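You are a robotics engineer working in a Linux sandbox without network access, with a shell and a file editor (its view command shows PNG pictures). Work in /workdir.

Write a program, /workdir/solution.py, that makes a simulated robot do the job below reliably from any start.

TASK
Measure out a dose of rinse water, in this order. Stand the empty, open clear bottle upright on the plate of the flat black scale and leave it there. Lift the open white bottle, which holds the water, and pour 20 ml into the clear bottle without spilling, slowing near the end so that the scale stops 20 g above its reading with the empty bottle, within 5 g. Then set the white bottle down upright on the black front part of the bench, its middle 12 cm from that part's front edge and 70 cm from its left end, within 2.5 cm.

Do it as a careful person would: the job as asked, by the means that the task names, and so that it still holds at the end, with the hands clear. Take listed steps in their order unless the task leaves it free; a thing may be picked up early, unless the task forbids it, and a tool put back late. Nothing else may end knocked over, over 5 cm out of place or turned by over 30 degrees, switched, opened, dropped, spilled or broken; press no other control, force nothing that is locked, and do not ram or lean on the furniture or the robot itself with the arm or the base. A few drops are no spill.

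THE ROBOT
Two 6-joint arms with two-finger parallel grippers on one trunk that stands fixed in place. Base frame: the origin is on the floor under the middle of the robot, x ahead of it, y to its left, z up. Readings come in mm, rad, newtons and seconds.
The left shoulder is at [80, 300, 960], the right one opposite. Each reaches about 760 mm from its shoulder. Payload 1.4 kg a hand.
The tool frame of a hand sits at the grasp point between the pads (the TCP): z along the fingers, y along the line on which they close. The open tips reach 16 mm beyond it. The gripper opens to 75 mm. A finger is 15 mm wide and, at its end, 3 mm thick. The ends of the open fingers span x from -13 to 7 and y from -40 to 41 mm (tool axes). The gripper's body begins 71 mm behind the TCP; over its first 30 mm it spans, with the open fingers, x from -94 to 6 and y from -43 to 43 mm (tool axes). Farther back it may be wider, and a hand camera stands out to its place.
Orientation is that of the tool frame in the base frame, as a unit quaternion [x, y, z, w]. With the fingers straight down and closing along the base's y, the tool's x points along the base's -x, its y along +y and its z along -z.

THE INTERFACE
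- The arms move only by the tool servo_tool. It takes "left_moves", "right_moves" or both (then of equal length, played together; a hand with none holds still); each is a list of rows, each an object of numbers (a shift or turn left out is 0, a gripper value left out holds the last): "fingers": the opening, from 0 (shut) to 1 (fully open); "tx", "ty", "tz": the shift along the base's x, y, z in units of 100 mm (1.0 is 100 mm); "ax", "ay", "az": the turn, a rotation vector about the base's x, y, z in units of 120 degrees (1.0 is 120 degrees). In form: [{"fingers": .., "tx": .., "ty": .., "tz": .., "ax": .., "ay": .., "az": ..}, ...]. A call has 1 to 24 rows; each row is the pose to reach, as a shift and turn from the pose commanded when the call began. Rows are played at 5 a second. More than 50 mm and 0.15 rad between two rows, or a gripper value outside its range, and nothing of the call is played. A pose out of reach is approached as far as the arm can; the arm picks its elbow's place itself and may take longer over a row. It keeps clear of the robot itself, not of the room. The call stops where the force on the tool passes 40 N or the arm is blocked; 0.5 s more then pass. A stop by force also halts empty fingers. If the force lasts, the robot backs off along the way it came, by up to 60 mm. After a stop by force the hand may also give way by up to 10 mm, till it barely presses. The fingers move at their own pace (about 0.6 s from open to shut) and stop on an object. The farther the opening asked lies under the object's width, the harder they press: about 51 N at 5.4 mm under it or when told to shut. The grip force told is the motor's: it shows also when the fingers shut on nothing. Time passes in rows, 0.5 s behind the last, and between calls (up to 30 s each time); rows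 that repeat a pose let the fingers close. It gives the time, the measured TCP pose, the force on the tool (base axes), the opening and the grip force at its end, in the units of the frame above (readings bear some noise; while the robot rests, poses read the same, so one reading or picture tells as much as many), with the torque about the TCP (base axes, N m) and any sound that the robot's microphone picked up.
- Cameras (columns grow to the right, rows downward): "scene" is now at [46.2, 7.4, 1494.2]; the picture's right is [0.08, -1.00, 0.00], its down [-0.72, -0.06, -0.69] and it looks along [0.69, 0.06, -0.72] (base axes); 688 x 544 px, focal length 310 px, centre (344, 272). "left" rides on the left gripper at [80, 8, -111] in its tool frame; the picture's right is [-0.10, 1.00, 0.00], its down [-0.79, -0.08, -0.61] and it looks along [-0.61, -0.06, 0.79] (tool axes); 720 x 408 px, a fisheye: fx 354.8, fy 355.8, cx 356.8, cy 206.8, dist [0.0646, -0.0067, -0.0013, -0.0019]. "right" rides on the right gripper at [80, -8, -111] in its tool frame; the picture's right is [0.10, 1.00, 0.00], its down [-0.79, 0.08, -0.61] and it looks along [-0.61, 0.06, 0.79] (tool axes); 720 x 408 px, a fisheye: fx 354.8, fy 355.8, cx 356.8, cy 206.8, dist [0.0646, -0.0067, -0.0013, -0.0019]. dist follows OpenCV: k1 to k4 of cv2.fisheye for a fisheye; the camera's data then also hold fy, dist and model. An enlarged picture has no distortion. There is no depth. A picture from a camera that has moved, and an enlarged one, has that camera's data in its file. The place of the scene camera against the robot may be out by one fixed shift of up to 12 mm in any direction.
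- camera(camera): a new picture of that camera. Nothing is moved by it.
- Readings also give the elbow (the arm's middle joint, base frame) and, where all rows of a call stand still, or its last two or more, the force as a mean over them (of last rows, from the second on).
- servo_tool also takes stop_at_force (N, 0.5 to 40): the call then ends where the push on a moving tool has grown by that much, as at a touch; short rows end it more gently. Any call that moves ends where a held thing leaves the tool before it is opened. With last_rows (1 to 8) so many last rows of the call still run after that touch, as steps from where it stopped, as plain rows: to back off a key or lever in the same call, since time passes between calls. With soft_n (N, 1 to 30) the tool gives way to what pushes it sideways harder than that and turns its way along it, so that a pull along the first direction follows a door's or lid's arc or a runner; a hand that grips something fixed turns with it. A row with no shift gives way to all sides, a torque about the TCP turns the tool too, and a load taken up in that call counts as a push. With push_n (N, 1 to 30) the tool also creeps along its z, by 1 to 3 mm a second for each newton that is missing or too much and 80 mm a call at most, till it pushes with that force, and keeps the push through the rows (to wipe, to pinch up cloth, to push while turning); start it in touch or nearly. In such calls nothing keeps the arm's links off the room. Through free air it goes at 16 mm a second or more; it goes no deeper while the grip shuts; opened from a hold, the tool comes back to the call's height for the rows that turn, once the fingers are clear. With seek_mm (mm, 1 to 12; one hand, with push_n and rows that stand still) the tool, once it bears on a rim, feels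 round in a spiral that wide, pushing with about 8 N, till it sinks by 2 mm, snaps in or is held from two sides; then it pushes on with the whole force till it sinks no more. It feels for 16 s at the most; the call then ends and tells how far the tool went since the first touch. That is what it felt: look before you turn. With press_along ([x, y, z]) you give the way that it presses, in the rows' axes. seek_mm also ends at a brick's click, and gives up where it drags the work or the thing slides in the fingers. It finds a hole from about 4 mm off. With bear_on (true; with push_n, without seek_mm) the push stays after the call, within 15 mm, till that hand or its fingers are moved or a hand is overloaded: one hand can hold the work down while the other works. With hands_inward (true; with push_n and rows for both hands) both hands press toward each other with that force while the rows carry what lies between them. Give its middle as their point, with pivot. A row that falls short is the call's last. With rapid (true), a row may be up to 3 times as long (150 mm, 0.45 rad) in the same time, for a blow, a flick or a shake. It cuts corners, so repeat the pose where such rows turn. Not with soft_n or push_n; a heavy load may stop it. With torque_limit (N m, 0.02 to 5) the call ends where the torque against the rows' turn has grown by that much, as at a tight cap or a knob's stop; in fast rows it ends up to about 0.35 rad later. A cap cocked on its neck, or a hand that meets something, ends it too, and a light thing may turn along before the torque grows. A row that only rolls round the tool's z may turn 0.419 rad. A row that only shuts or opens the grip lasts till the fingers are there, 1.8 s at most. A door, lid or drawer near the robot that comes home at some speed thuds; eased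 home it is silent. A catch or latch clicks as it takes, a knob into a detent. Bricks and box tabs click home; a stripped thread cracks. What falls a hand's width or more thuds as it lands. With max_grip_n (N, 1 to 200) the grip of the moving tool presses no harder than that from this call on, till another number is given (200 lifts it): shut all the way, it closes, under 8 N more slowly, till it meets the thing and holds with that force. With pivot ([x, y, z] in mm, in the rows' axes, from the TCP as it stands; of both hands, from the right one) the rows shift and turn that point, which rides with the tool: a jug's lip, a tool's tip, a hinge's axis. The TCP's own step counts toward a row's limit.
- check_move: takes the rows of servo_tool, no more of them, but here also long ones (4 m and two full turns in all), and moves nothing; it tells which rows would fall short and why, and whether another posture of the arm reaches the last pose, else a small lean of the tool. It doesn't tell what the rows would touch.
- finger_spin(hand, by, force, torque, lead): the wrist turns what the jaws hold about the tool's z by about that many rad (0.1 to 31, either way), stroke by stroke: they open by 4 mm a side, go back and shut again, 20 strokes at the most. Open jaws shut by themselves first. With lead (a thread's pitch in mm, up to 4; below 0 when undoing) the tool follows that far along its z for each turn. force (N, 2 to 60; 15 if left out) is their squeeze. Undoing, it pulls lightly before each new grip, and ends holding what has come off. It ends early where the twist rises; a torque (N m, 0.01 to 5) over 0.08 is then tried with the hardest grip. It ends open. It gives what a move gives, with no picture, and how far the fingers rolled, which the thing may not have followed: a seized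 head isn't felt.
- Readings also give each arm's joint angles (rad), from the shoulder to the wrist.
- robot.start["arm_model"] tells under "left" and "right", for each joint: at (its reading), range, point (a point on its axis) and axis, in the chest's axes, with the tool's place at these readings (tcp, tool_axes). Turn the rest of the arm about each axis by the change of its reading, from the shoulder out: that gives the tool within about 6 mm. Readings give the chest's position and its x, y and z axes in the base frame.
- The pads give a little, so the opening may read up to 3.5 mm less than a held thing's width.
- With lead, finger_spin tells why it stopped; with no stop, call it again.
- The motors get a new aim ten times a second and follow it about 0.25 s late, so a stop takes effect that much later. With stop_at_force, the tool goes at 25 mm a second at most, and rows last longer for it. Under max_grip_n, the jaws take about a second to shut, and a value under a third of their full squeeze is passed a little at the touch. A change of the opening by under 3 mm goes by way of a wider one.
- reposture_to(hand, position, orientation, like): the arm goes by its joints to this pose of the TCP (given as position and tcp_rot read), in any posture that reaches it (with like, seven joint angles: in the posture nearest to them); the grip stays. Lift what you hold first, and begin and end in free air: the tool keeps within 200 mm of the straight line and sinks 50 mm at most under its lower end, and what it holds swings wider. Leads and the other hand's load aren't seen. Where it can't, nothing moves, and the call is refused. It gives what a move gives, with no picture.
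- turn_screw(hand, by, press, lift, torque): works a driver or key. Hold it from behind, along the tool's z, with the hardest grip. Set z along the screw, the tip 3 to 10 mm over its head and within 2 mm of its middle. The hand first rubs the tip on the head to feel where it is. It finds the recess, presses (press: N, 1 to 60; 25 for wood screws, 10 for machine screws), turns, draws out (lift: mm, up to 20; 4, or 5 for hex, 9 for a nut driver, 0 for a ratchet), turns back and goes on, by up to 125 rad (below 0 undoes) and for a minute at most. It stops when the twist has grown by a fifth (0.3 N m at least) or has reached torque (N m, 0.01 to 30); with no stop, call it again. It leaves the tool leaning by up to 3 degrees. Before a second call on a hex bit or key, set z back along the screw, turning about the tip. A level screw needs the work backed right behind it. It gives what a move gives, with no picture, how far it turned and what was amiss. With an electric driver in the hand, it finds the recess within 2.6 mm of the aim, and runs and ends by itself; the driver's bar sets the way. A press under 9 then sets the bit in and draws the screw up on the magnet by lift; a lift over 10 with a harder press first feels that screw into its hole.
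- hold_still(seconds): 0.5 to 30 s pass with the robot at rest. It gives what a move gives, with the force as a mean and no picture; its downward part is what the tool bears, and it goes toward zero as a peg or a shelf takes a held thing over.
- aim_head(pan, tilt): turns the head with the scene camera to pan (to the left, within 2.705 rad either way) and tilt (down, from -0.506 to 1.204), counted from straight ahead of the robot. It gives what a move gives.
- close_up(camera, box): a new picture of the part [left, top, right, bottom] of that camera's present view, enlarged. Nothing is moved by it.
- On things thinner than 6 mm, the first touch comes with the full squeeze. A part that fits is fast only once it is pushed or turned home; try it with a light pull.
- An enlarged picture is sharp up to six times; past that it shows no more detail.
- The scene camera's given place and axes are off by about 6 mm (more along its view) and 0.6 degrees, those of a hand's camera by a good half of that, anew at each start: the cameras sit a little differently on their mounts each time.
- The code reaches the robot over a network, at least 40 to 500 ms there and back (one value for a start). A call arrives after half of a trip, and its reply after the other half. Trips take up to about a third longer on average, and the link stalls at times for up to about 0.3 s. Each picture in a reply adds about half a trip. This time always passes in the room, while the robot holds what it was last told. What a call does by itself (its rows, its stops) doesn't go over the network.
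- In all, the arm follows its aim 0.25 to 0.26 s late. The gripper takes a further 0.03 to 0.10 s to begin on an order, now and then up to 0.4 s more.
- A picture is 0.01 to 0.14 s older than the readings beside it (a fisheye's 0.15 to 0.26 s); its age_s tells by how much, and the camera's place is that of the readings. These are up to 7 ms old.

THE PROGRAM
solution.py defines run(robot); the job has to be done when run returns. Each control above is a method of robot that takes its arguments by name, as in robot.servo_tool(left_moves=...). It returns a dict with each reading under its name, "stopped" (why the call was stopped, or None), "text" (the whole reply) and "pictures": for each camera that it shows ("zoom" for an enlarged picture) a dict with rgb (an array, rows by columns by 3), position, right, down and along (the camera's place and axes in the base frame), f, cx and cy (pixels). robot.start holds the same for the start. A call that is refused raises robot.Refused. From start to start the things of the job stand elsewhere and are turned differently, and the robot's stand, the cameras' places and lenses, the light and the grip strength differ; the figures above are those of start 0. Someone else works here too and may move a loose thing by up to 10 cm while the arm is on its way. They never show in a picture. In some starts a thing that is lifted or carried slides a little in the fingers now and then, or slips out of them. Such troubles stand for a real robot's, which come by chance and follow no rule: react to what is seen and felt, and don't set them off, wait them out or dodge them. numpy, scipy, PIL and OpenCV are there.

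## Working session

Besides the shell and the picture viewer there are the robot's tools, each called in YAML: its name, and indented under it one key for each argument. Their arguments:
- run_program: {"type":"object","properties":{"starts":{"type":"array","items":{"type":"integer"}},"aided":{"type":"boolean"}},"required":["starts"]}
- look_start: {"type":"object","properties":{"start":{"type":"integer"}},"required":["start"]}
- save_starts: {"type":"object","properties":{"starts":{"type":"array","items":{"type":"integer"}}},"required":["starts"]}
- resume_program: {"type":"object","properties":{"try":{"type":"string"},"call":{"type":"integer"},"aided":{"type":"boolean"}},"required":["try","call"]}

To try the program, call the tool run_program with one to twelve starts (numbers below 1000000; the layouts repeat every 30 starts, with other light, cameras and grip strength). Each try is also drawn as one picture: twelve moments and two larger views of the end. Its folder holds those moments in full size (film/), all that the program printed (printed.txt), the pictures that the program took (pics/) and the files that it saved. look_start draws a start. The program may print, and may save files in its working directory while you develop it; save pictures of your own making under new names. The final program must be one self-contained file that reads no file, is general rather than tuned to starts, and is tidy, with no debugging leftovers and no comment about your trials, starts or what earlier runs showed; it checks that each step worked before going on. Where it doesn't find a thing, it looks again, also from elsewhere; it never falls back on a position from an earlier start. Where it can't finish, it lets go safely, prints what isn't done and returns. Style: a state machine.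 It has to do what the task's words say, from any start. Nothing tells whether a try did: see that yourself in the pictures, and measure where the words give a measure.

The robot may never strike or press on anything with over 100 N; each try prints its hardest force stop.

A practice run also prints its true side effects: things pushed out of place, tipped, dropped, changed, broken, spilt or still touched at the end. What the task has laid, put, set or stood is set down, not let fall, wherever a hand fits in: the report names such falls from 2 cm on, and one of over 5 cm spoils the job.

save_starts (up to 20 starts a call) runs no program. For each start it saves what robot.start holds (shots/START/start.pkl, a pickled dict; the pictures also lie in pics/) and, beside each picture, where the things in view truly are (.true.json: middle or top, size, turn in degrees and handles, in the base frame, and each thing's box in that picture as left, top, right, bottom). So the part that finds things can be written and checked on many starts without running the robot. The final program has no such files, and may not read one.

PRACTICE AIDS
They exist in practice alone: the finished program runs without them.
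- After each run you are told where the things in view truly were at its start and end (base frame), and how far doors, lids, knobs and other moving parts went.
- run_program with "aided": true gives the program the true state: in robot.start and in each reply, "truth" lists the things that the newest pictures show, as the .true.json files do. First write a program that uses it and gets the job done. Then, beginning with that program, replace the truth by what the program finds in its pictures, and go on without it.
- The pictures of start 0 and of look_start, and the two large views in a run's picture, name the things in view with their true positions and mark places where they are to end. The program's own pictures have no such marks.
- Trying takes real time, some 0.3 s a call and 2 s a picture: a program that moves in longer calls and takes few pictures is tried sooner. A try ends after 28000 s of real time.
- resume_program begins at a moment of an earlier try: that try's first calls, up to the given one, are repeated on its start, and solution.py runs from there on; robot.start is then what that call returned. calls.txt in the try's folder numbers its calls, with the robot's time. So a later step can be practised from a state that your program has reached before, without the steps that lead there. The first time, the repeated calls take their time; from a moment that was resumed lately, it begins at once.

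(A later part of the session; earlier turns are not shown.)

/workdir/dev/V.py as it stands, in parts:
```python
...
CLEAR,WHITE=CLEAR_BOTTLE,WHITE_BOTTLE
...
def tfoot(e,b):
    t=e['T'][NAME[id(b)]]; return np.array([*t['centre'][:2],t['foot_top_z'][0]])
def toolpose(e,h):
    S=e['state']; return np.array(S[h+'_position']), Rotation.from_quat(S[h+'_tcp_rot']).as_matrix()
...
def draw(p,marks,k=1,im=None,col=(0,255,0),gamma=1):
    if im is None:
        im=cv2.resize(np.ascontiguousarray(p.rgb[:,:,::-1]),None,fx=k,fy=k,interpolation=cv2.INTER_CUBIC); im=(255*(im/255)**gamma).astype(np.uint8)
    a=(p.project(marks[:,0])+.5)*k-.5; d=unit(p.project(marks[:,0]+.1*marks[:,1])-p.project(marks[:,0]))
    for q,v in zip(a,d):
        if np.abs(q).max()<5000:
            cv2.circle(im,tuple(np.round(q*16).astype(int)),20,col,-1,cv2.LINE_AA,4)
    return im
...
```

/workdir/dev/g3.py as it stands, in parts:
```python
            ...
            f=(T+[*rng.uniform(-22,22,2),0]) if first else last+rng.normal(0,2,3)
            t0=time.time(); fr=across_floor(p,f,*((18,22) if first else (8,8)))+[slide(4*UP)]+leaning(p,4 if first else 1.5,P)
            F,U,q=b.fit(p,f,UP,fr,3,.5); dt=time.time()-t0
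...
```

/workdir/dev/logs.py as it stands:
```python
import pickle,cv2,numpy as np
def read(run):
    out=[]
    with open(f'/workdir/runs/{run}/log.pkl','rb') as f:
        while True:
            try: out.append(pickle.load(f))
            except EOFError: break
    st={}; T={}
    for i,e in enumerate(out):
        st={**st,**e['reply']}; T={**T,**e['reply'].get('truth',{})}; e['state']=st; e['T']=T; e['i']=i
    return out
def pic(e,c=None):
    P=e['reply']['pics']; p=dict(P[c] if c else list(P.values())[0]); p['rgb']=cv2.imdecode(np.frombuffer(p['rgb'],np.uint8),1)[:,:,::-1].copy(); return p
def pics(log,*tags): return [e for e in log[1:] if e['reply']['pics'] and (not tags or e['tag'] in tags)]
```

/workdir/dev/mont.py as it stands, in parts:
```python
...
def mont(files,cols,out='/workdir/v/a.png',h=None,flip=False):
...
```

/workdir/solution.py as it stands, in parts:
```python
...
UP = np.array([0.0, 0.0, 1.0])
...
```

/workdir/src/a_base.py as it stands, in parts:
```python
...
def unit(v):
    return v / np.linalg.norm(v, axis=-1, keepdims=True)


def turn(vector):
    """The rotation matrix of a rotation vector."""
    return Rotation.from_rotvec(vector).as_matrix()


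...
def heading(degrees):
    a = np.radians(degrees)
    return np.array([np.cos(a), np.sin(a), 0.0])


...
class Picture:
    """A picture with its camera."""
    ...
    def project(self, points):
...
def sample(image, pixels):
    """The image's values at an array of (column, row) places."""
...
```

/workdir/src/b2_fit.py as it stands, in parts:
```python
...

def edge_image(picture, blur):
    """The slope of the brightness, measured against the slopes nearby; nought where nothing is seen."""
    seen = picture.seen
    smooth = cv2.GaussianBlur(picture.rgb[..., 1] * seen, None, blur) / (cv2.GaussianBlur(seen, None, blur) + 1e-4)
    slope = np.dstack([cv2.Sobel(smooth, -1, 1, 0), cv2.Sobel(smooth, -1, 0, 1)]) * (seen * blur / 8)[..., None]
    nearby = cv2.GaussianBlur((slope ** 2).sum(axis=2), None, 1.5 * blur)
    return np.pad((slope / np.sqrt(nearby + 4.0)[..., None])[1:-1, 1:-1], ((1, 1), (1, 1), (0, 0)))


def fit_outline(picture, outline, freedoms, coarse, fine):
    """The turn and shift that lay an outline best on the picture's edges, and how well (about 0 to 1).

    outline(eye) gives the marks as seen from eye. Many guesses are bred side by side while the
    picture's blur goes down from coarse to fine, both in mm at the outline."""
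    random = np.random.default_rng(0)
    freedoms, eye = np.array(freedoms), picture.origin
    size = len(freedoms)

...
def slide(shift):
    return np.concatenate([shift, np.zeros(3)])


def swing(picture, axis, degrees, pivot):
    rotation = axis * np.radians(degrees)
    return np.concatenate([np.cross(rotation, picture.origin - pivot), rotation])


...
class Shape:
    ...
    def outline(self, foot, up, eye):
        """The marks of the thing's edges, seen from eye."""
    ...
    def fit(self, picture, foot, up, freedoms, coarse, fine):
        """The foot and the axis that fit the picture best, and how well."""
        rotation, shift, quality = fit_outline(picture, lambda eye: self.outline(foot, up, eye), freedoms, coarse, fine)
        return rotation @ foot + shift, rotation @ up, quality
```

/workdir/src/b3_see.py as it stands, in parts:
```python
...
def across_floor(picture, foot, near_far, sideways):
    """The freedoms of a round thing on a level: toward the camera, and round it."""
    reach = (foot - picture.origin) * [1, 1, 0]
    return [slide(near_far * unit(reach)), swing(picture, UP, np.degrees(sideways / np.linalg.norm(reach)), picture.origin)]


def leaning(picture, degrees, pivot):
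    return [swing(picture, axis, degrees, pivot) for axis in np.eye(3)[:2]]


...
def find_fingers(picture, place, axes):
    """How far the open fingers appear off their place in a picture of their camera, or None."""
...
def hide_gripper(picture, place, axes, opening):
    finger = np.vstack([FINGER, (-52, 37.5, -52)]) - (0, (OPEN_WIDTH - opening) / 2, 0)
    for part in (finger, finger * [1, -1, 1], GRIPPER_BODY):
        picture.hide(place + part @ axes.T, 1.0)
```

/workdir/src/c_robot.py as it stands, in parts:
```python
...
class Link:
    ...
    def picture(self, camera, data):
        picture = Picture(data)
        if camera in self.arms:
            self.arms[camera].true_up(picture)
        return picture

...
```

View /workdir/v/a3.png

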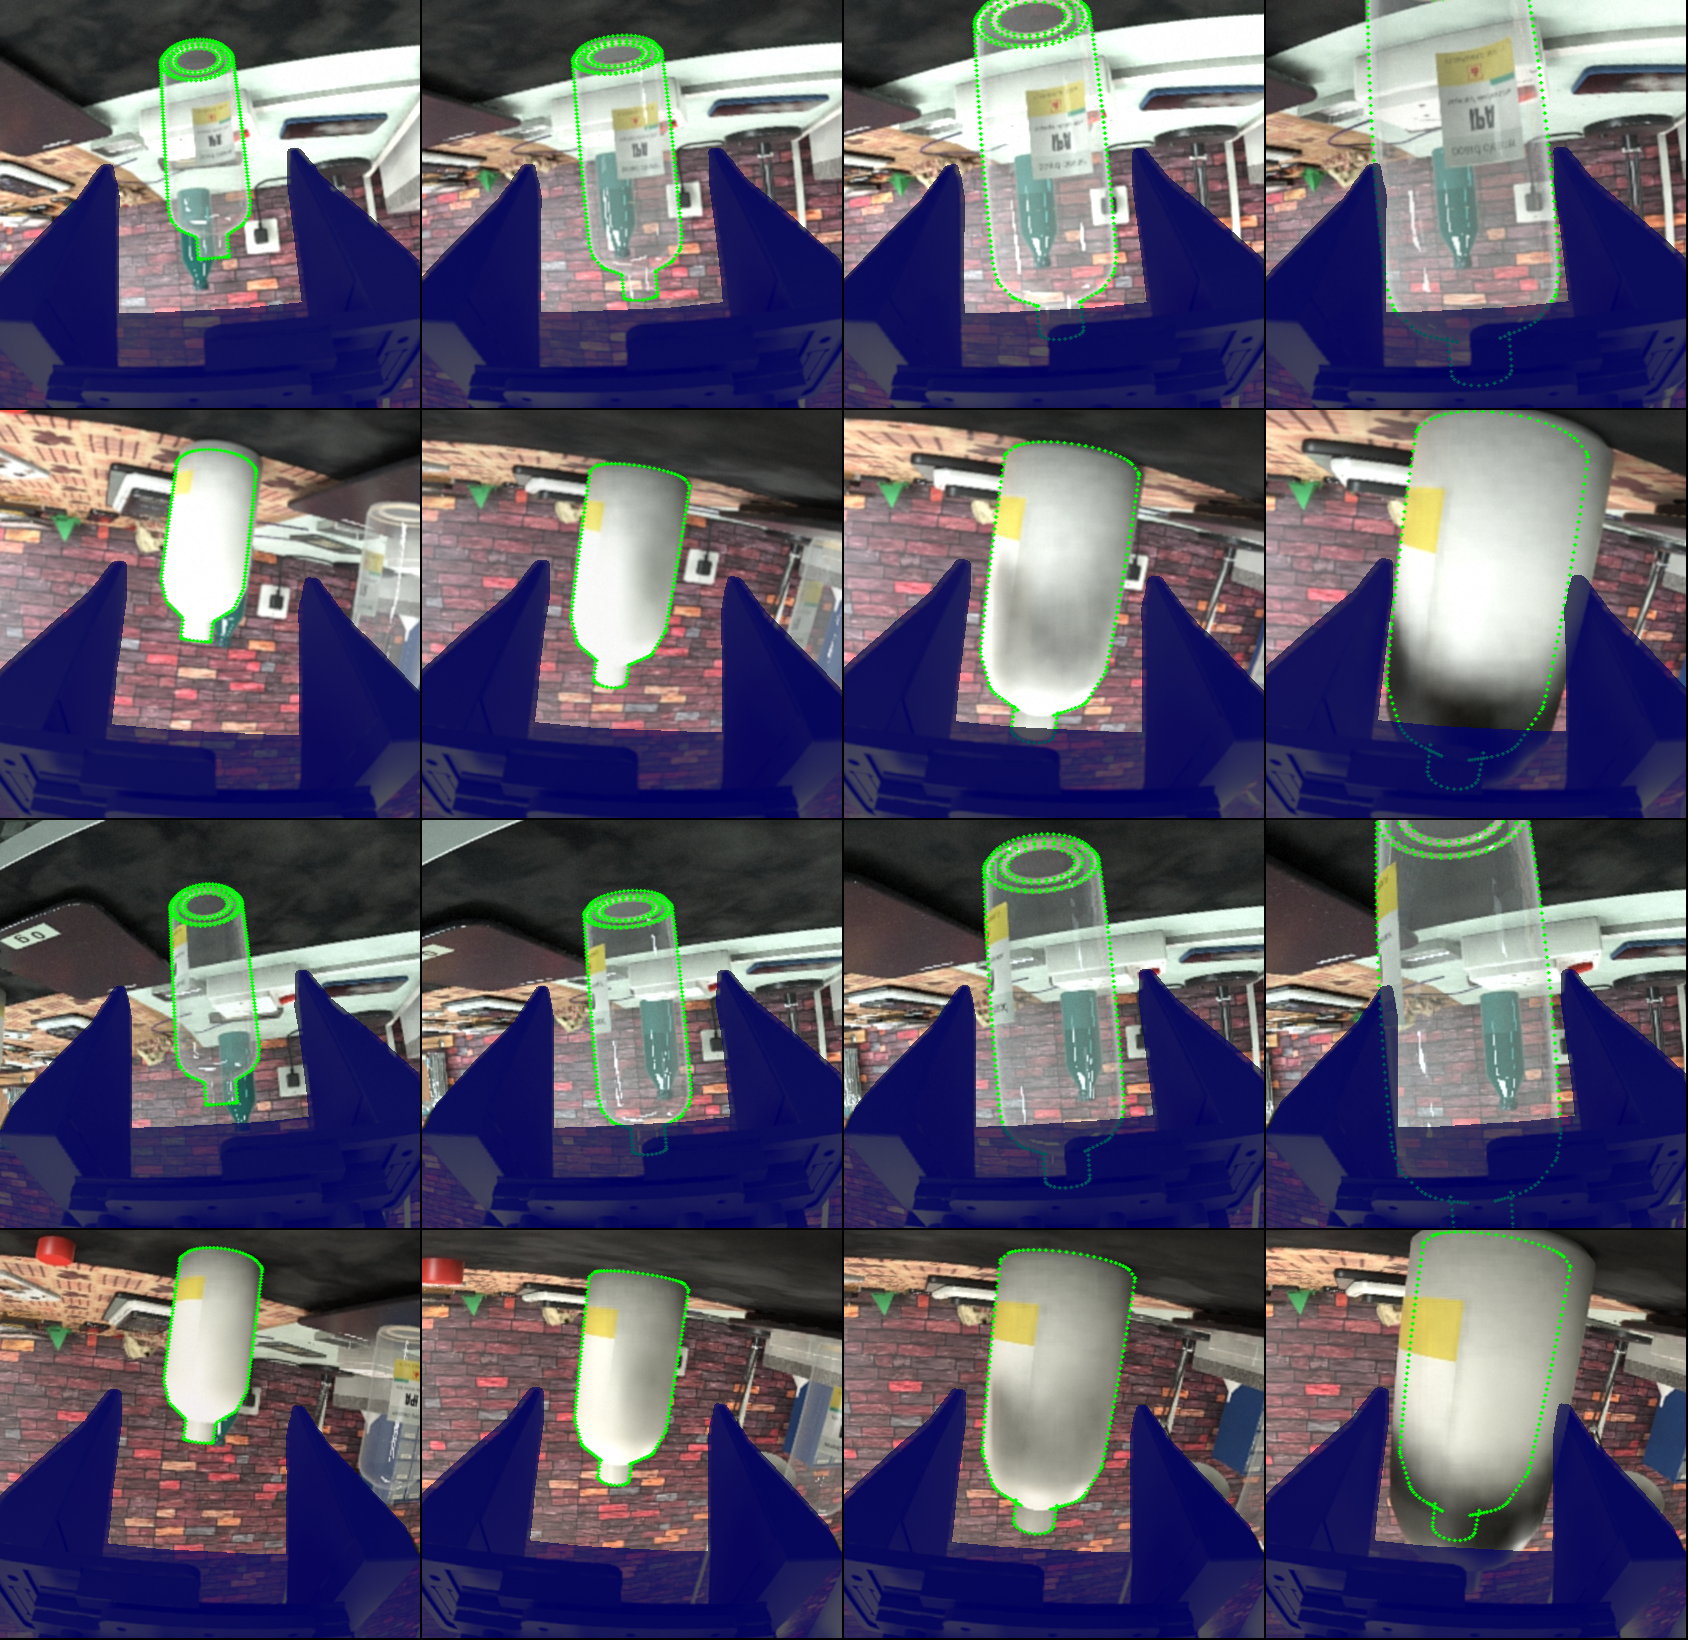

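```bash
cd /workdir; python - <<'EOF'
s=open('src/b2_fit.py').read()
a=s.index('def edge_image'); b=s.index('def fit_outline')
s=s[:a]+'''def edge_image(picture, blur):
    """The sharp part of the brightness slope, measured against the slopes nearby; nought where nothing is seen."""
    seen = picture.seen
    smooth = cv2.GaussianBlur(picture.rgb[..., 1] * seen, None, blur) / (cv2.GaussianBlur(seen, None, blur) + 1e-4)
    slope = np.dstack([cv2.Sobel(smooth, -1, 1, 0), cv2.Sobel(smooth, -1, 0, 1)]) * (seen * blur / 8)[..., None]
    nearby = cv2.GaussianBlur((slope ** 2).sum(axis=2), None, 1.5 * blur)
    edges = slope / np.sqrt(nearby + 4.0)[..., None]
    edges = 1.5 * (edges - cv2.GaussianBlur(edges, None, 3 * blur)) * seen[..., None]
    return np.pad(edges[1:-1, 1:-1], ((1, 1), (1, 1), (0, 0)))


'''+s[b:]
open('src/b2_fit.py','w').write(s)
s=open('dev/g3.py').read()
s=s.replace("[slide(4*UP)]+leaning(p,4 if first else 1.5,P)","[slide((7 if first else 4)*UP)]+leaning(p,4 if first else 1.5,P-80*A[:,2])")
open('dev/g3.py','w').write(s)
EOF
(python dev/g3.py 3 1 > /tmp/a.txt & python dev/g3.py 8 > /tmp/b.txt; wait); cat /tmp/a.txt /tmp/b.txt
cat > dev/g4.py <<'EOF'
from V import *
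rng=np.random.default_rng(1); ims=[]
for s in map(int,sys.argv[1:]):
    L=read(f'010_start{s}'); e=pics(L,'far')[0]; P,Q=toolpose(e,'left'); sh,q=find_fingers(Picture(pic(e)),P,Q); slip=-Q.T@sh; skew=np.eye(3)
    def get(e):
        P,Q=toolpose(e,'left'); p=Picture(pic(e)); Rr=Q@skew@Q.T; p.origin=P+Rr@(p.origin+Q@slip-P); p.axes=p.axes@Rr.T; hide_gripper(p,P,Q@skew,75); return p,P,Q@skew
    e=pics(L,'watch zoom')[0]; p,P,A=get(e); T=tfoot(e,CLEAR)
    F,U,q=CLEAR.fit(p,T,UP,across_floor(p,T,8,8)+[slide(7*UP)]+leaning(p,4,P-80*A[:,2]),3,.3); c=turn(np.cross(U,UP)); F=P+c@(F-P); skew=A.T@c@A; print(s,F-T,q)
    e=pics(L,'gripped')[1]; Pr,Qr=toolpose(e,'right'); up_t=Qr.T@UP
    for e in pics(L,'lip','lip cut'):
        p,P,A=get(e); Pr,Qr=toolpose(e,'right'); u=Qr@up_t; t=e['T']['alcohol refill bottle']; hz=unit(u*[1,1,0]); tl=np.radians(t['tilt']); 
        mo=np.array(t['centre'])+75*(hz*np.sin(tl)+UP*np.cos(tl)); rel=mo-(tfoot(e,CLEAR)+180*UP)
        M=F+CLEAR.height*UP; t0=time.time()
        F2,U2,q2=CLEAR.fit(p,F,UP,across_floor(p,F,2,2)+[slide(1*UP)],1.5,.25); t1=time.time()
        g=M+rel+rng.uniform(-12,12,3); side=unit(np.cross(u,UP))
        m,u2,q=WHITE_MOUTH.fit(p,g,u,[slide(9*a) for a in np.eye(3)]+[swing(p,a,3,g) for a in (side,np.cross(side,u))],1.5,.15)
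        d=m-M-rel; print('  ',t['tilt'],'rel',rel,'err uvz',np.array([d@heading(128),d@heading(38),d[2]]),f'q {q:.2f} tilt {np.degrees(np.arccos(u2[2])):.1f}','clear',F2-F,f'{q2:.2f} {t1-t0:.1f} {time.time()-t1:.1f}')
        im=draw(p,WHITE_MOUTH.outline(m,u2,p.origin),1,gamma=.7); draw(p,CLEAR.outline(F2,U2,p.origin),1,im); ims.append(im[::-1,::-1])
mont(ims[:16],4,h=330,out=f'/workdir/v/a{sys.argv[1]}.png')
EOF
(python dev/g4.py 3 8 > /tmp/a.txt & python dev/g4.py 1 > /tmp/b.txt; wait); cat /tmp/a.txt /tmp/b.txt
```

```text
3 left slip [-2.8  2.6  1.1] 0.62
   far [-1.3 -3.   2.4] [-1.1  1.3] 0.71 | [-1.9 -2.9  1.6] [-1.4  1.4] 0.71 wrong 0.71 0.7s
   s120 [-1.2 -2.3  3.5] [ 0.6 -0.2] 0.64 | [-1.2 -2.3  3.1] [ 0.5 -0.1] 0.63 wrong 0.16 0.6s
   s55 [ 0.1 -0.9  3.9] [-0.3  0.1] 0.76 | [ 0.1 -0.9  3.9] [-0.3  0.1] 0.76 wrong 0.20 0.8s
   s0 [-0.1 -1.9  2.7] [-0.4 -0.2] 0.55 | [29.4 -2.9  0.3] [-1.6 -0.5] 0.28 wrong 0.18 0.8s
3 right slip [-3.9 -4.6  5.2] 0.52
   far [-3.1 -1.7 10.8] [-3.2 -4.5] 0.44 | [-2.9 -1.6 11.1] [-3.  -4.4] 0.44 wrong 0.44 0.5s
   s120 [-2.4 -2.3 14. ] [-0.2  0. ] 0.47 | [-2.7 -2.4 14.9] [0.2 0.1] 0.47 wrong 0.25 0.4s
   s55 [-4.5 -0.2 13.5] [-0.1 -0.1] 0.64 | [-4.4 -0.2 13.4] [-0.1 -0.1] 0.65 wrong 0.23 0.5s
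   s0 [ 0.5  0.8 11.9] [ 0.6 -0. ] 0.35 | [ 0.5  0.8 11.8] [0.7 0.1] 0.35 wrong 0.25 0.6s
1 left slip [ 0.9 -2.1 -3.4] 0.62
   far [-3.3 -1.2 14.4] [-5.4  1.7] 0.87 | [-3.5 -1.2 14.3] [-5.5  1.7] 0.87 wrong 0.87 0.8s
   s120 [-4.9 -0.7 17.8] [-0.2  0.2] 0.78 | [-4.9 -0.7 18.4] [-0.   0.2] 0.78 wrong 0.12 0.7s
   s55 [-5.5 -3.  19.1] [ 0.4 -0.1] 0.80 | [-5.5 -3.  18.9] [ 0.3 -0. ] 0.79 wrong 0.17 0.7s
   s0 [-7.5 -4.3 18.5] [ 0.2 -0.6] 0.95 | [-7.4 -4.3 18.8] [ 0.5 -0.6] 0.95 wrong 0.21 0.8s
1 right slip [2.8 0.7 1.5] 0.63
   far [0.7 3.2 2. ] [ 0.  -2.6] 0.62 | [0.4 3.1 1.5] [-0.1 -2.6] 0.62 wrong 0.29 0.5s
   s120 [-0.1  2.1  4. ] [0.4 0.3] 0.64 | [0.1 2.1 3.7] [0.2 0.2] 0.64 wrong 0.38 0.4s
   s55 [0.6 0.2 2.3] [-0.4 -0.1] 0.78 | [0.6 0.2 2.5] [-0.2 -0. ] 0.78 wrong 0.19 0.4s
   s0 [-0.6  1.1  3.1] [-1. -1.] 0.54 | [-0.5  1.2  3.1] [-0.8 -1. ] 0.53 wrong 0.36 0.6s
8 left slip [-0.7  1.9 -0.5] 0.56
   far [ 1.4 -0.9 -9.1] [2.6 0.7] 0.72 | [ 1.5 -0.9 -9. ] [2.6 0.7] 0.72 wrong 0.72 0.8s
   s120 [ 4.6  0.3 -9.8] [0.1 0.2] 0.76 | [  4.7   0.3 -10. ] [0.  0.1] 0.76 wrong 0.33 0.6s
   s55 [  5.1   0.8 -11.6] [-0.4  0.1] 0.76 | [  5.    0.8 -11.8] [-0.5  0.1] 0.76 wrong 0.19 0.8s
   s0 [ 5.3  1.3 -9.7] [-0.  -0.3] 0.72 | [ 5.1  1.3 -9.9] [-0.3 -0.2] 0.73 wrong 0.21 0.8s
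8 right slip [ 0.1 -3.6 -3.7] 0.7
   far [-0.1  0.3 -0.6] [ 0.1 -3.7] 0.61 | [0.1 0.5 0.2] [ 0.3 -3.5] 0.61 wrong 0.61 0.5s
   s120 [ 0.8 -0.1 -0.4] [-0.5 -0. ] 0.58 | [ 0.7 -0.2  0.3] [-0.2  0.1] 0.58 wrong 0.34 0.5s
   s55 [ 1.8 -2.1  1.2] [-0.5 -0.2] 0.76 | [ 1.8 -2.1  1.3] [-0.4 -0.2] 0.76 wrong 0.24 0.5s
   s0 [16.8  1.4 -3.9] [ 0.5 -0.2] 0.31 | [16.8  1.4 -1.2] [ 0.5 -0.1] 0.31 wrong 0.25 0.7s
3 [-1.3 -0.4  4.1] 0.6041809592780564
   54 rel [ 12.3 -17.4  47.1] err uvz [  4.6  30.7 -27.6] q 0.22 tilt 51.2 clear [-0.6 -0.2  0.2] 0.45 1.0 1.0
   61 rel [ 4.2 -5.6 41.4] err uvz [-11.1  33.2 -19.9] q 0.23 tilt 58.9 clear [-0.4 -0.4  0.3] 0.48 1.3 1.2
   66 rel [ 2.6 -3.1 28.5] err uvz [-4.2 -2.1 -0.9] q 1.07 tilt 63.7 clear [-1.  -0.   0.3] 0.47 1.5 1.4
   69 rel [ 0.9 -1.8 21.9] err uvz [-2.8 -2.7 -1. ] q 0.99 tilt 67.3 clear [-0.9 -0.2  0.3] 0.46 1.5 1.4
   69 rel [ 0.9 -1.8 21.9] err uvz [-3.1 -2.8 -1.2] q 0.98 tilt 68.0 clear [-0.9 -0.3  0.2] 0.46 1.2 1.3
   72 rel [ 1.  -2.8 20.2] err uvz [-6.5 -2.1 -0.9] q 0.92 tilt 71.7 clear [-0.8 -0.4  0.3] 0.47 1.4 1.3
   74 rel [ 1.3 -0.4 20.7] err uvz [-3.9 -3.2 -0.4] q 0.88 tilt 73.7 clear [-0.8 -0.4  0.2] 0.48 1.4 1.3
   75 rel [ 1.2 -0.  19.4] err uvz [-2.1 -4.  -1.9] q 0.76 tilt 77.8 clear [-0.8 -0.4  0.2] 0.49 1.5 1.2
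   77 rel [-0.2 -0.6 16.9] err uvz [-3.7 -3.5 -0.7] q 0.81 tilt 76.8 clear [-1.  -0.4  0.2] 0.49 1.4 1.3
   79 rel [ 0.6 -0.1 19.3] err uvz [-8.  -2.4 -0.8] q 0.70 tilt 80.1 clear [-1.1 -0.   0. ] 0.47 1.4 1.3
   79 rel [ 1.7  1.1 20.3] err uvz [-4.2 -4.  -1.1] q 0.75 tilt 79.9 clear [-0.8 -0.4 -0.1] 0.49 1.4 1.3
   79 rel [ 1.7  1.1 20.3] err uvz [-8.9 -2.6 -0.3] q 0.74 tilt 80.5 clear [-0.9 -0.4 -0. ] 0.47 1.4 1.3
   79 rel [ 1.6  1.  21.3] err uvz [-8.6 -2.4 -1.2] q 0.76 tilt 80.1 clear [-0.9 -0.3 -0.1] 0.49 1.5 1.3
   79 rel [ 1.6  1.  21.3] err uvz [-7.4 -2.6 -1.2] q 0.75 tilt 79.0 clear [-1.  -0.4 -0.1] 0.49 1.4 1.4
   73 rel [-0.3  3.4 25.9] err uvz [-2.1 -3.9 -1.8] q 0.96 tilt 73.4 clear [-1.  -0.3 -0. ] 0.49 1.5 1.4
8 [ 3.5  6.3 -8. ] 0.5797885724459891
   57 rel [ 13.5 -17.3  51.8] err uvz [-3.   1.2 -1.8] q 1.04 tilt 55.7 clear [-0.5 -0.1  0. ] 0.30 0.9 0.8
   64 rel [ 5.4 -8.  41.9] err uvz [-3.1  1.6 -1.1] q 1.09 tilt 63.4 clear [-0.2 -0.3  0. ] 0.31 1.2 1.1
   69 rel [ 2.8 -2.9 26.9] err uvz [-2.8  0.5 -1.3] q 1.08 tilt 68.2 clear [-0.5 -0.1  0. ] 0.32 1.3 1.1
   73 rel [ 1.7 -3.6 25.9] err uvz [-3.4  1.1 -1.5] q 1.00 tilt 73.0 clear [-0.4 -0.3  0. ] 0.33 1.4 1.2
   76 rel [ 2.1 -2.8 20.1] err uvz [-2.5  0.6 -1.3] q 0.92 tilt 75.7 clear [-0.4 -0.4 -0. ] 0.31 1.4 1.3
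   77 rel [ 1.9 -1.5 21.9] err uvz [-2.8  0.5 -1.8] q 0.84 tilt 76.8 clear [-0.6 -0.2  0. ] 0.34 1.3 1.2
   73 rel [ 0.7  3.4 27.9] err uvz [-3.2 -0.1 -1.1] q 1.02 tilt 72.2 clear [-0.6 -0.4 -0.1] 0.34 1.3 1.3
1 [-3.3 -3.6 15.9] 0.6208142523388855
   56 rel [ 13.1 -18.7  42.9] err uvz [ 8.3  6.9 -8.8] q 0.00 tilt 54.9 clear [ 0.2 -0.9 -0.1] 0.61 0.9 1.1
   63 rel [ 5.8 -7.4 37. ] err uvz [-10.    6.1  -2. ] q 0.00 tilt 61.9 clear [ 0.2 -1.  -0.1] 0.57 1.2 1.1
   68 rel [ 2.4 -4.  29.1] err uvz [-6.5  5.   1. ] q 0.00 tilt 67.0 clear [-0.1 -0.6 -0. ] 0.62 1.4 1.2
   73 rel [ 1.9 -3.4 19.9] err uvz [  0.9   1.2 -24.6] q 0.27 tilt 73.8 clear [-0.  -0.8 -0.1] 0.64 1.6 1.6
   75 rel [ 2.4 -1.9 20.4] err uvz [  0.8  -0.3 -26.8] q 0.29 tilt 75.1 clear [-0.1 -0.8 -0.1] 0.62 1.5 1.5
   77 rel [ 2.1 -2.3 18.9] err uvz [  5.6  -0.7 -25.4] q 0.28 tilt 74.3 clear [-0.1 -0.8 -0.1] 0.63 1.6 1.5
   79 rel [ 1.8 -1.9 18.3] err uvz [ -0.9  -3.7 -18.8] q 0.21 tilt 76.0 clear [-0.1 -0.9 -0.1] 0.61 1.6 1.5
   79 rel [ 0.7 -2.  18.3] err uvz [ 3.2 -3.7 11.7] q 0.00 tilt 77.4 clear [-0.3 -0.8 -0.1] 0.60 1.6 1.5
   79 rel [ 0.7 -2.  19.3] err uvz [  2.   19.6 -22.8] q 0.26 tilt 78.6 clear [-0.3 -0.8 -0.2] 0.61 1.4 1.4
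   79 rel [ 0.7 -1.  19.3] err uvz [-6.3 -4.3 -9.8] q 0.21 tilt 76.6 clear [-0.3 -0.8 -0.2] 0.61 1.6 1.4
   79 rel [ 0.7 -1.  19.3] err uvz [-17.7   1.5 -17.2] q 0.25 tilt 76.8 clear [-0.3 -0.7 -0.1] 0.61 1.4 1.3
   79 rel [ 0.8 -1.9 19.3] err uvz [ -0.2   5.6 -10. ] q 0.20 tilt 77.9 clear [-0.2 -0.9 -0.1] 0.62 1.4 1.3
   79 rel [ 0.9 -1.8 19.3] err uvz [  0.5   0.5 -23.8] q 0.29 tilt 77.1 clear [-0.2 -0.9 -0.1] 0.62 1.3 1.3
   74 rel [-0.5  0.7 18.7] err uvz [  7.3  -7.7 -11. ] q 0.17 tilt 72.2 clear [-0.5 -0.6 -0.1] 0.62 1.5 1.3
```

```bash
cd /workdir; python - <<'EOF'
s=open('src/b2_fit.py').read()
s=s.replace('''    edges = slope / np.sqrt(nearby + 4.0)[..., None]
    edges = 1.5 * (edges - cv2.GaussianBlur(edges, None, 3 * blur)) * seen[..., None]
''','''    edges = (slope - cv2.GaussianBlur(slope, None, 2.5 * blur)) * (1.3 * seen / np.sqrt(nearby + 4.0))[..., None]
''')
open('src/b2_fit.py','w').write(s)
s=open('dev/g4.py').read()
s=s.replace("        im=draw(p,WHITE_MOUTH","""        if q>.6:
            sd=unit(np.cross(u2,UP)); a=np.linspace(0,2*np.pi,180)[None,:,None]; r=np.arange(9,15,.05)[:,None,None]
            pol=sample(p.rgb,p.project(m+r*(np.cos(a)*sd+np.sin(a)*np.cross(sd,u2)))); pol=np.ascontiguousarray(pol[:,:,::-1]); pol=(255*(pol/255)**.7).astype(np.uint8); pol[::20,::6]=(0,255,0); pols.append(cv2.resize(pol,None,fx=2,fy=2,interpolation=0))
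        im=draw(p,WHITE_MOUTH""").replace("ims=[]","ims=[]; pols=[]").replace("mont(ims[:16],4,h=330,","mont(pols,4,")
s=s.replace("F2,U2,q2=CLEAR.fit(p,F,UP,across_floor(p,F,2,2)+[slide(1*UP)],1.5,.25)","F2,U2,q2=F,UP,0")
open('dev/g5.py','w').write(s)
EOF
(python dev/g3.py 3 1 8 > /tmp/a.txt & python dev/g5.py 3 8 > /tmp/b.txt; wait); cat /tmp/a.txt; cut -c1-80 /tmp/b.txt
```

```text
3 left slip [-2.8  2.6  0.8] 0.47
   far [-2.4 -2.6  2.1] [-1.4  1.4] 0.55 | [-2.5 -2.6  2.1] [-1.4  1.4] 0.55 wrong 0.55 0.8s
   s120 [-1.7 -2.2  3.5] [ 0.5 -0.2] 0.48 | [-1.7 -2.2  3.3] [ 0.4 -0.2] 0.48 wrong 0.11 0.7s
   s55 [-0.5 -0.7  3.8] [-0.5  0.2] 0.58 | [-0.4 -0.8  3.9] [-0.4  0.2] 0.58 wrong 0.26 0.8s
   s0 [-0.4 -1.8  2.8] [-0.2 -0.2] 0.38 | [-0.7 -1.8  2.4] [-0.5 -0.2] 0.38 wrong 0.20 0.9s
3 right slip [-3.9 -4.5  5.1] 0.38
   far [-2.6 -1.6  9.7] [-3.7 -4.2] 0.38 | [-2.6 -1.5  9.5] [-3.8 -4.1] 0.38 wrong 0.38 0.5s
   s120 [-2.5 -2.3 13.2] [ 0.2 -0.3] 0.39 | [-2.4 -2.3 13.6] [ 0.4 -0.3] 0.40 wrong 0.19 0.5s
   s55 [-4.3 -0.2 13.2] [0.1 0. ] 0.51 | [-4.4 -0.2 13.2] [ 0.2 -0. ] 0.51 wrong 0.16 0.6s
   s0 [ 0.6  1.7 12.1] [1.5 1.1] 0.36 | [ 0.6  1.6 12.1] [1.6 1.1] 0.36 wrong 0.19 0.7s
1 left slip [ 0.9 -2.1 -3.4] 0.44
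   far [-3.3 -1.3 14.4] [-5.5  1.7] 0.66 | [-3.5 -1.2 14.4] [-5.5  1.7] 0.66 wrong 0.66 0.8s
   s120 [-5.  -0.7 18.6] [0.  0.2] 0.58 | [-5.  -0.7 18.9] [0.1 0.2] 0.58 wrong 0.13 0.6s
   s55 [-5.4 -3.1 18.8] [0.1 0. ] 0.59 | [-5.5 -3.  18.8] [0.1 0. ] 0.59 wrong 0.18 0.7s
   s0 [-7.5 -4.4 18.5] [ 0.3 -0.6] 0.70 | [-7.5 -4.3 18.7] [ 0.4 -0.6] 0.71 wrong 0.17 0.7s
1 right slip [2.8 0.7 1.4] 0.44
   far [1.3 3.4 2.4] [ 0.1 -2.5] 0.53 | [1.1 3.4 2. ] [-0.  -2.5] 0.53 wrong 0.33 0.4s
   s120 [0.1 2.2 4.1] [0.3 0.2] 0.53 | [0.2 2.2 3.9] [0.2 0.1] 0.53 wrong 0.23 0.4s
   s55 [0.6 0.2 2.8] [-0.2 -0. ] 0.63 | [0.6 0.2 2.7] [-0.3 -0. ] 0.63 wrong 0.15 0.4s
   s0 [-0.5  1.2  3.2] [-0.9 -1. ] 0.47 | [-0.3  1.2  3.4] [-0.6 -0.9] 0.46 wrong 0.29 0.6s
8 left slip [-0.8  1.9 -0.4] 0.42
   far [ 2.3 -0.9 -7.9] [3.  0.7] 0.55 | [ 1.7 -0.9 -8.5] [2.8 0.7] 0.55 wrong 0.55 0.7s
   s120 [  4.6   0.4 -10.1] [-0.2  0.2] 0.56 | [ 4.6  0.4 -9.5] [0.  0.2] 0.55 wrong 0.23 0.6s
   s55 [  5.6   0.9 -11. ] [-0.2  0. ] 0.55 | [  5.9   0.9 -10.7] [-0.1  0. ] 0.54 wrong 0.17 0.7s
   s0 [ 5.3  1.3 -9.4] [ 0.6 -0.3] 0.53 | [ 5.2  1.3 -9.6] [ 0.2 -0.3] 0.53 wrong 0.46 0.7s
8 right slip [ 0.1 -3.6 -3.8] 0.5
   far [0.8 0.8 0.7] [ 0.5 -3.4] 0.49 | [1.1 0.8 1. ] [ 0.6 -3.4] 0.49 wrong 0.32 0.4s
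   s120 [1.1 0.1 1.1] [-0.3  0. ] 0.48 | [1.2 0.1 0.7] [-0.5 -0. ] 0.48 wrong 0.20 0.4s
   s55 [ 1.8 -2.1  1.6] [-0.3 -0.1] 0.61 | [ 1.8 -2.1  1.6] [-0.3 -0.1] 0.60 wrong 0.46 0.5s
   s0 [16.7  1.4 -1.3] [ 0.5 -0.1] 0.28 | [16.7  1.4 -4. ] [ 0.1 -0.3] 0.29 wrong 0.32 0.6s
3 [-1.5 -0.2  4.3] 0.44453251772249813
   54 rel [ 12.3 -17.4  47.1] err uvz [  4.7  30.6 -28. ] q 0.14 tilt 53.8 clear
   61 rel [ 4.2 -5.6 41.4] err uvz [-10.3  24.4  -7.5] q 0.19 tilt 62.3 clear [0
   66 rel [ 2.6 -3.1 28.5] err uvz [-0.9 -3.  -1.1] q 0.83 tilt 66.9 clear [0. 0
   69 rel [ 0.9 -1.8 21.9] err uvz [-3.4 -2.6 -1. ] q 0.75 tilt 67.3 clear [0. 0
   69 rel [ 0.9 -1.8 21.9] err uvz [-3.2 -2.8 -1.3] q 0.75 tilt 68.3 clear [0. 0
   72 rel [ 1.  -2.8 20.2] err uvz [-3.6 -3.  -1.2] q 0.70 tilt 71.5 clear [0. 0
   74 rel [ 1.3 -0.4 20.7] err uvz [-6.9 -2.4 -0.2] q 0.64 tilt 72.9 clear [0. 0
   75 rel [ 1.2 -0.  19.4] err uvz [-3.6 -3.8 -2. ] q 0.62 tilt 75.5 clear [0. 0
   77 rel [-0.2 -0.6 16.9] err uvz [-3.4 -3.6 -0.8] q 0.62 tilt 76.4 clear [0. 0
   79 rel [ 0.6 -0.1 19.3] err uvz [-8.9 -2.2 -0.7] q 0.55 tilt 80.5 clear [0. 0
   79 rel [ 1.7  1.1 20.3] err uvz [-9.9 -2.5 -0.4] q 0.56 tilt 81.4 clear [0. 0
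   79 rel [ 1.7  1.1 20.3] err uvz [-4.2 -3.9 -0.9] q 0.57 tilt 79.0 clear [0. 0
   79 rel [ 1.6  1.  21.3] err uvz [-9.3 -2.2 -1.2] q 0.55 tilt 80.9 clear [0. 0
   79 rel [ 1.6  1.  21.3] err uvz [-3.4 -3.7 -1.7] q 0.55 tilt 78.8 clear [0. 0
   73 rel [-0.3  3.4 25.9] err uvz [-2.3 -3.9 -1.8] q 0.71 tilt 74.3 clear [0. 0
8 [ 3.6  6.3 -7.9] 0.4287578944746069
   57 rel [ 13.5 -17.3  51.8] err uvz [-2.8  1.1 -1.9] q 0.82 tilt 55.9 clear [0
   64 rel [ 5.4 -8.  41.9] err uvz [-3.2  1.6 -1.1] q 0.85 tilt 63.4 clear [0. 0
   69 rel [ 2.8 -2.9 26.9] err uvz [-2.9  0.5 -1.3] q 0.84 tilt 68.1 clear [0. 0
   73 rel [ 1.7 -3.6 25.9] err uvz [-3.2  1.  -1.6] q 0.76 tilt 72.8 clear [0. 0
   76 rel [ 2.1 -2.8 20.1] err uvz [-2.4  0.5 -1.4] q 0.69 tilt 75.3 clear [0. 0
   77 rel [ 1.9 -1.5 21.9] err uvz [-2.4  0.3 -2. ] q 0.63 tilt 76.3 clear [0. 0
   73 rel [ 0.7  3.4 27.9] err uvz [-3.4 -0.  -1.2] q 0.78 tilt 72.2 clear [0. 0
```

View /workdir/v/a3.png

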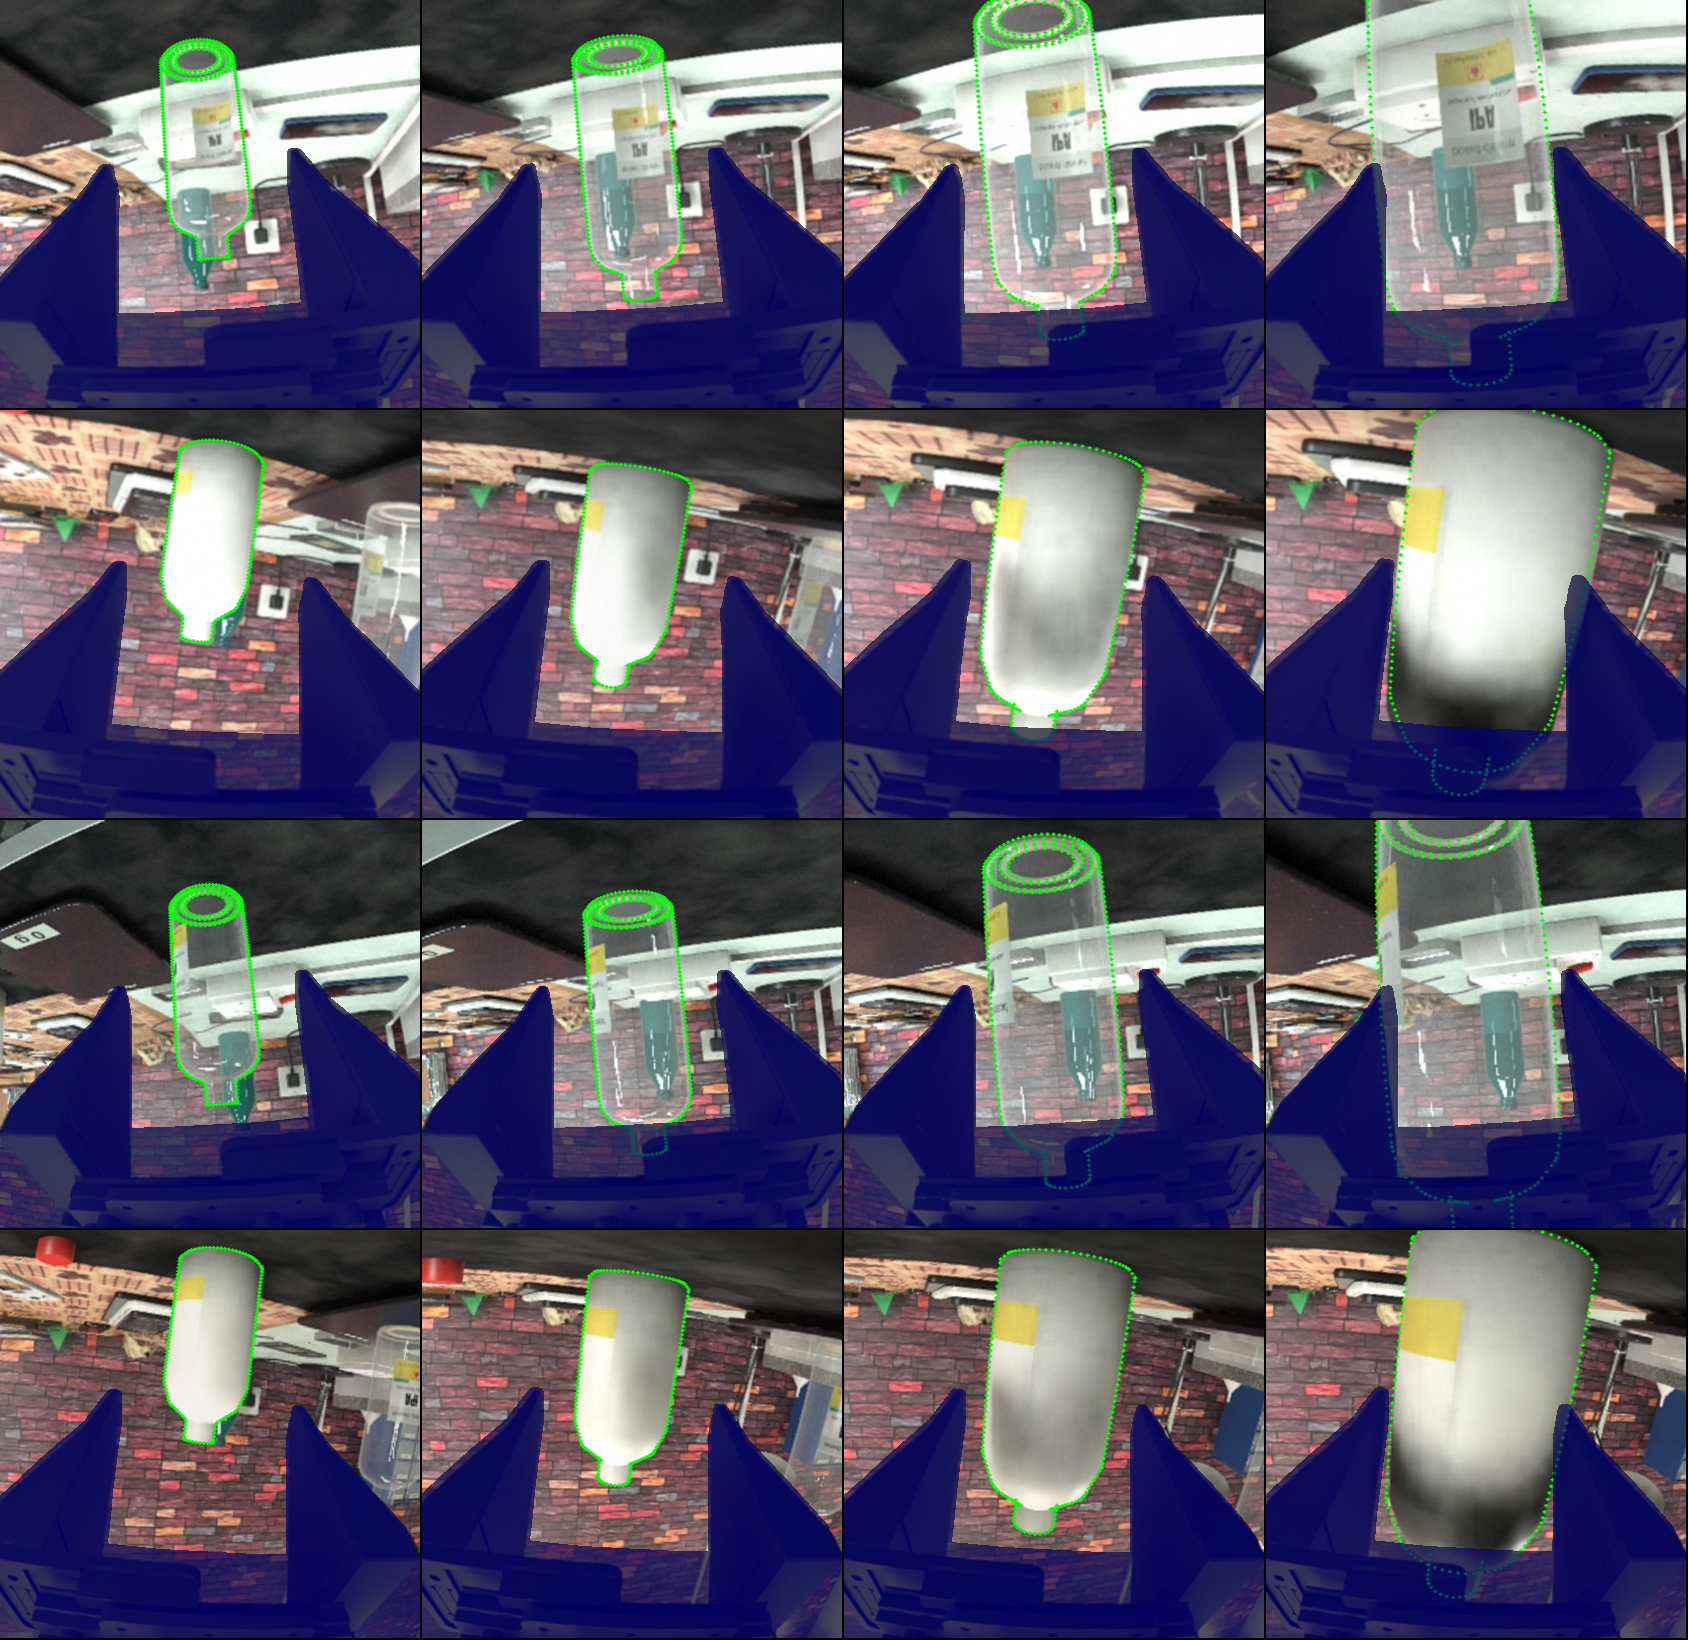

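```bash
cd /workdir; python dev/g5.py 3 8 > /tmp/b.txt; python - <<'EOF'
import cv2
im=cv2.imread('/workdir/v/a3.png'); cv2.imwrite('/workdir/v/a.png',im[:242*5])
EOF
```

```text
(no output)
```

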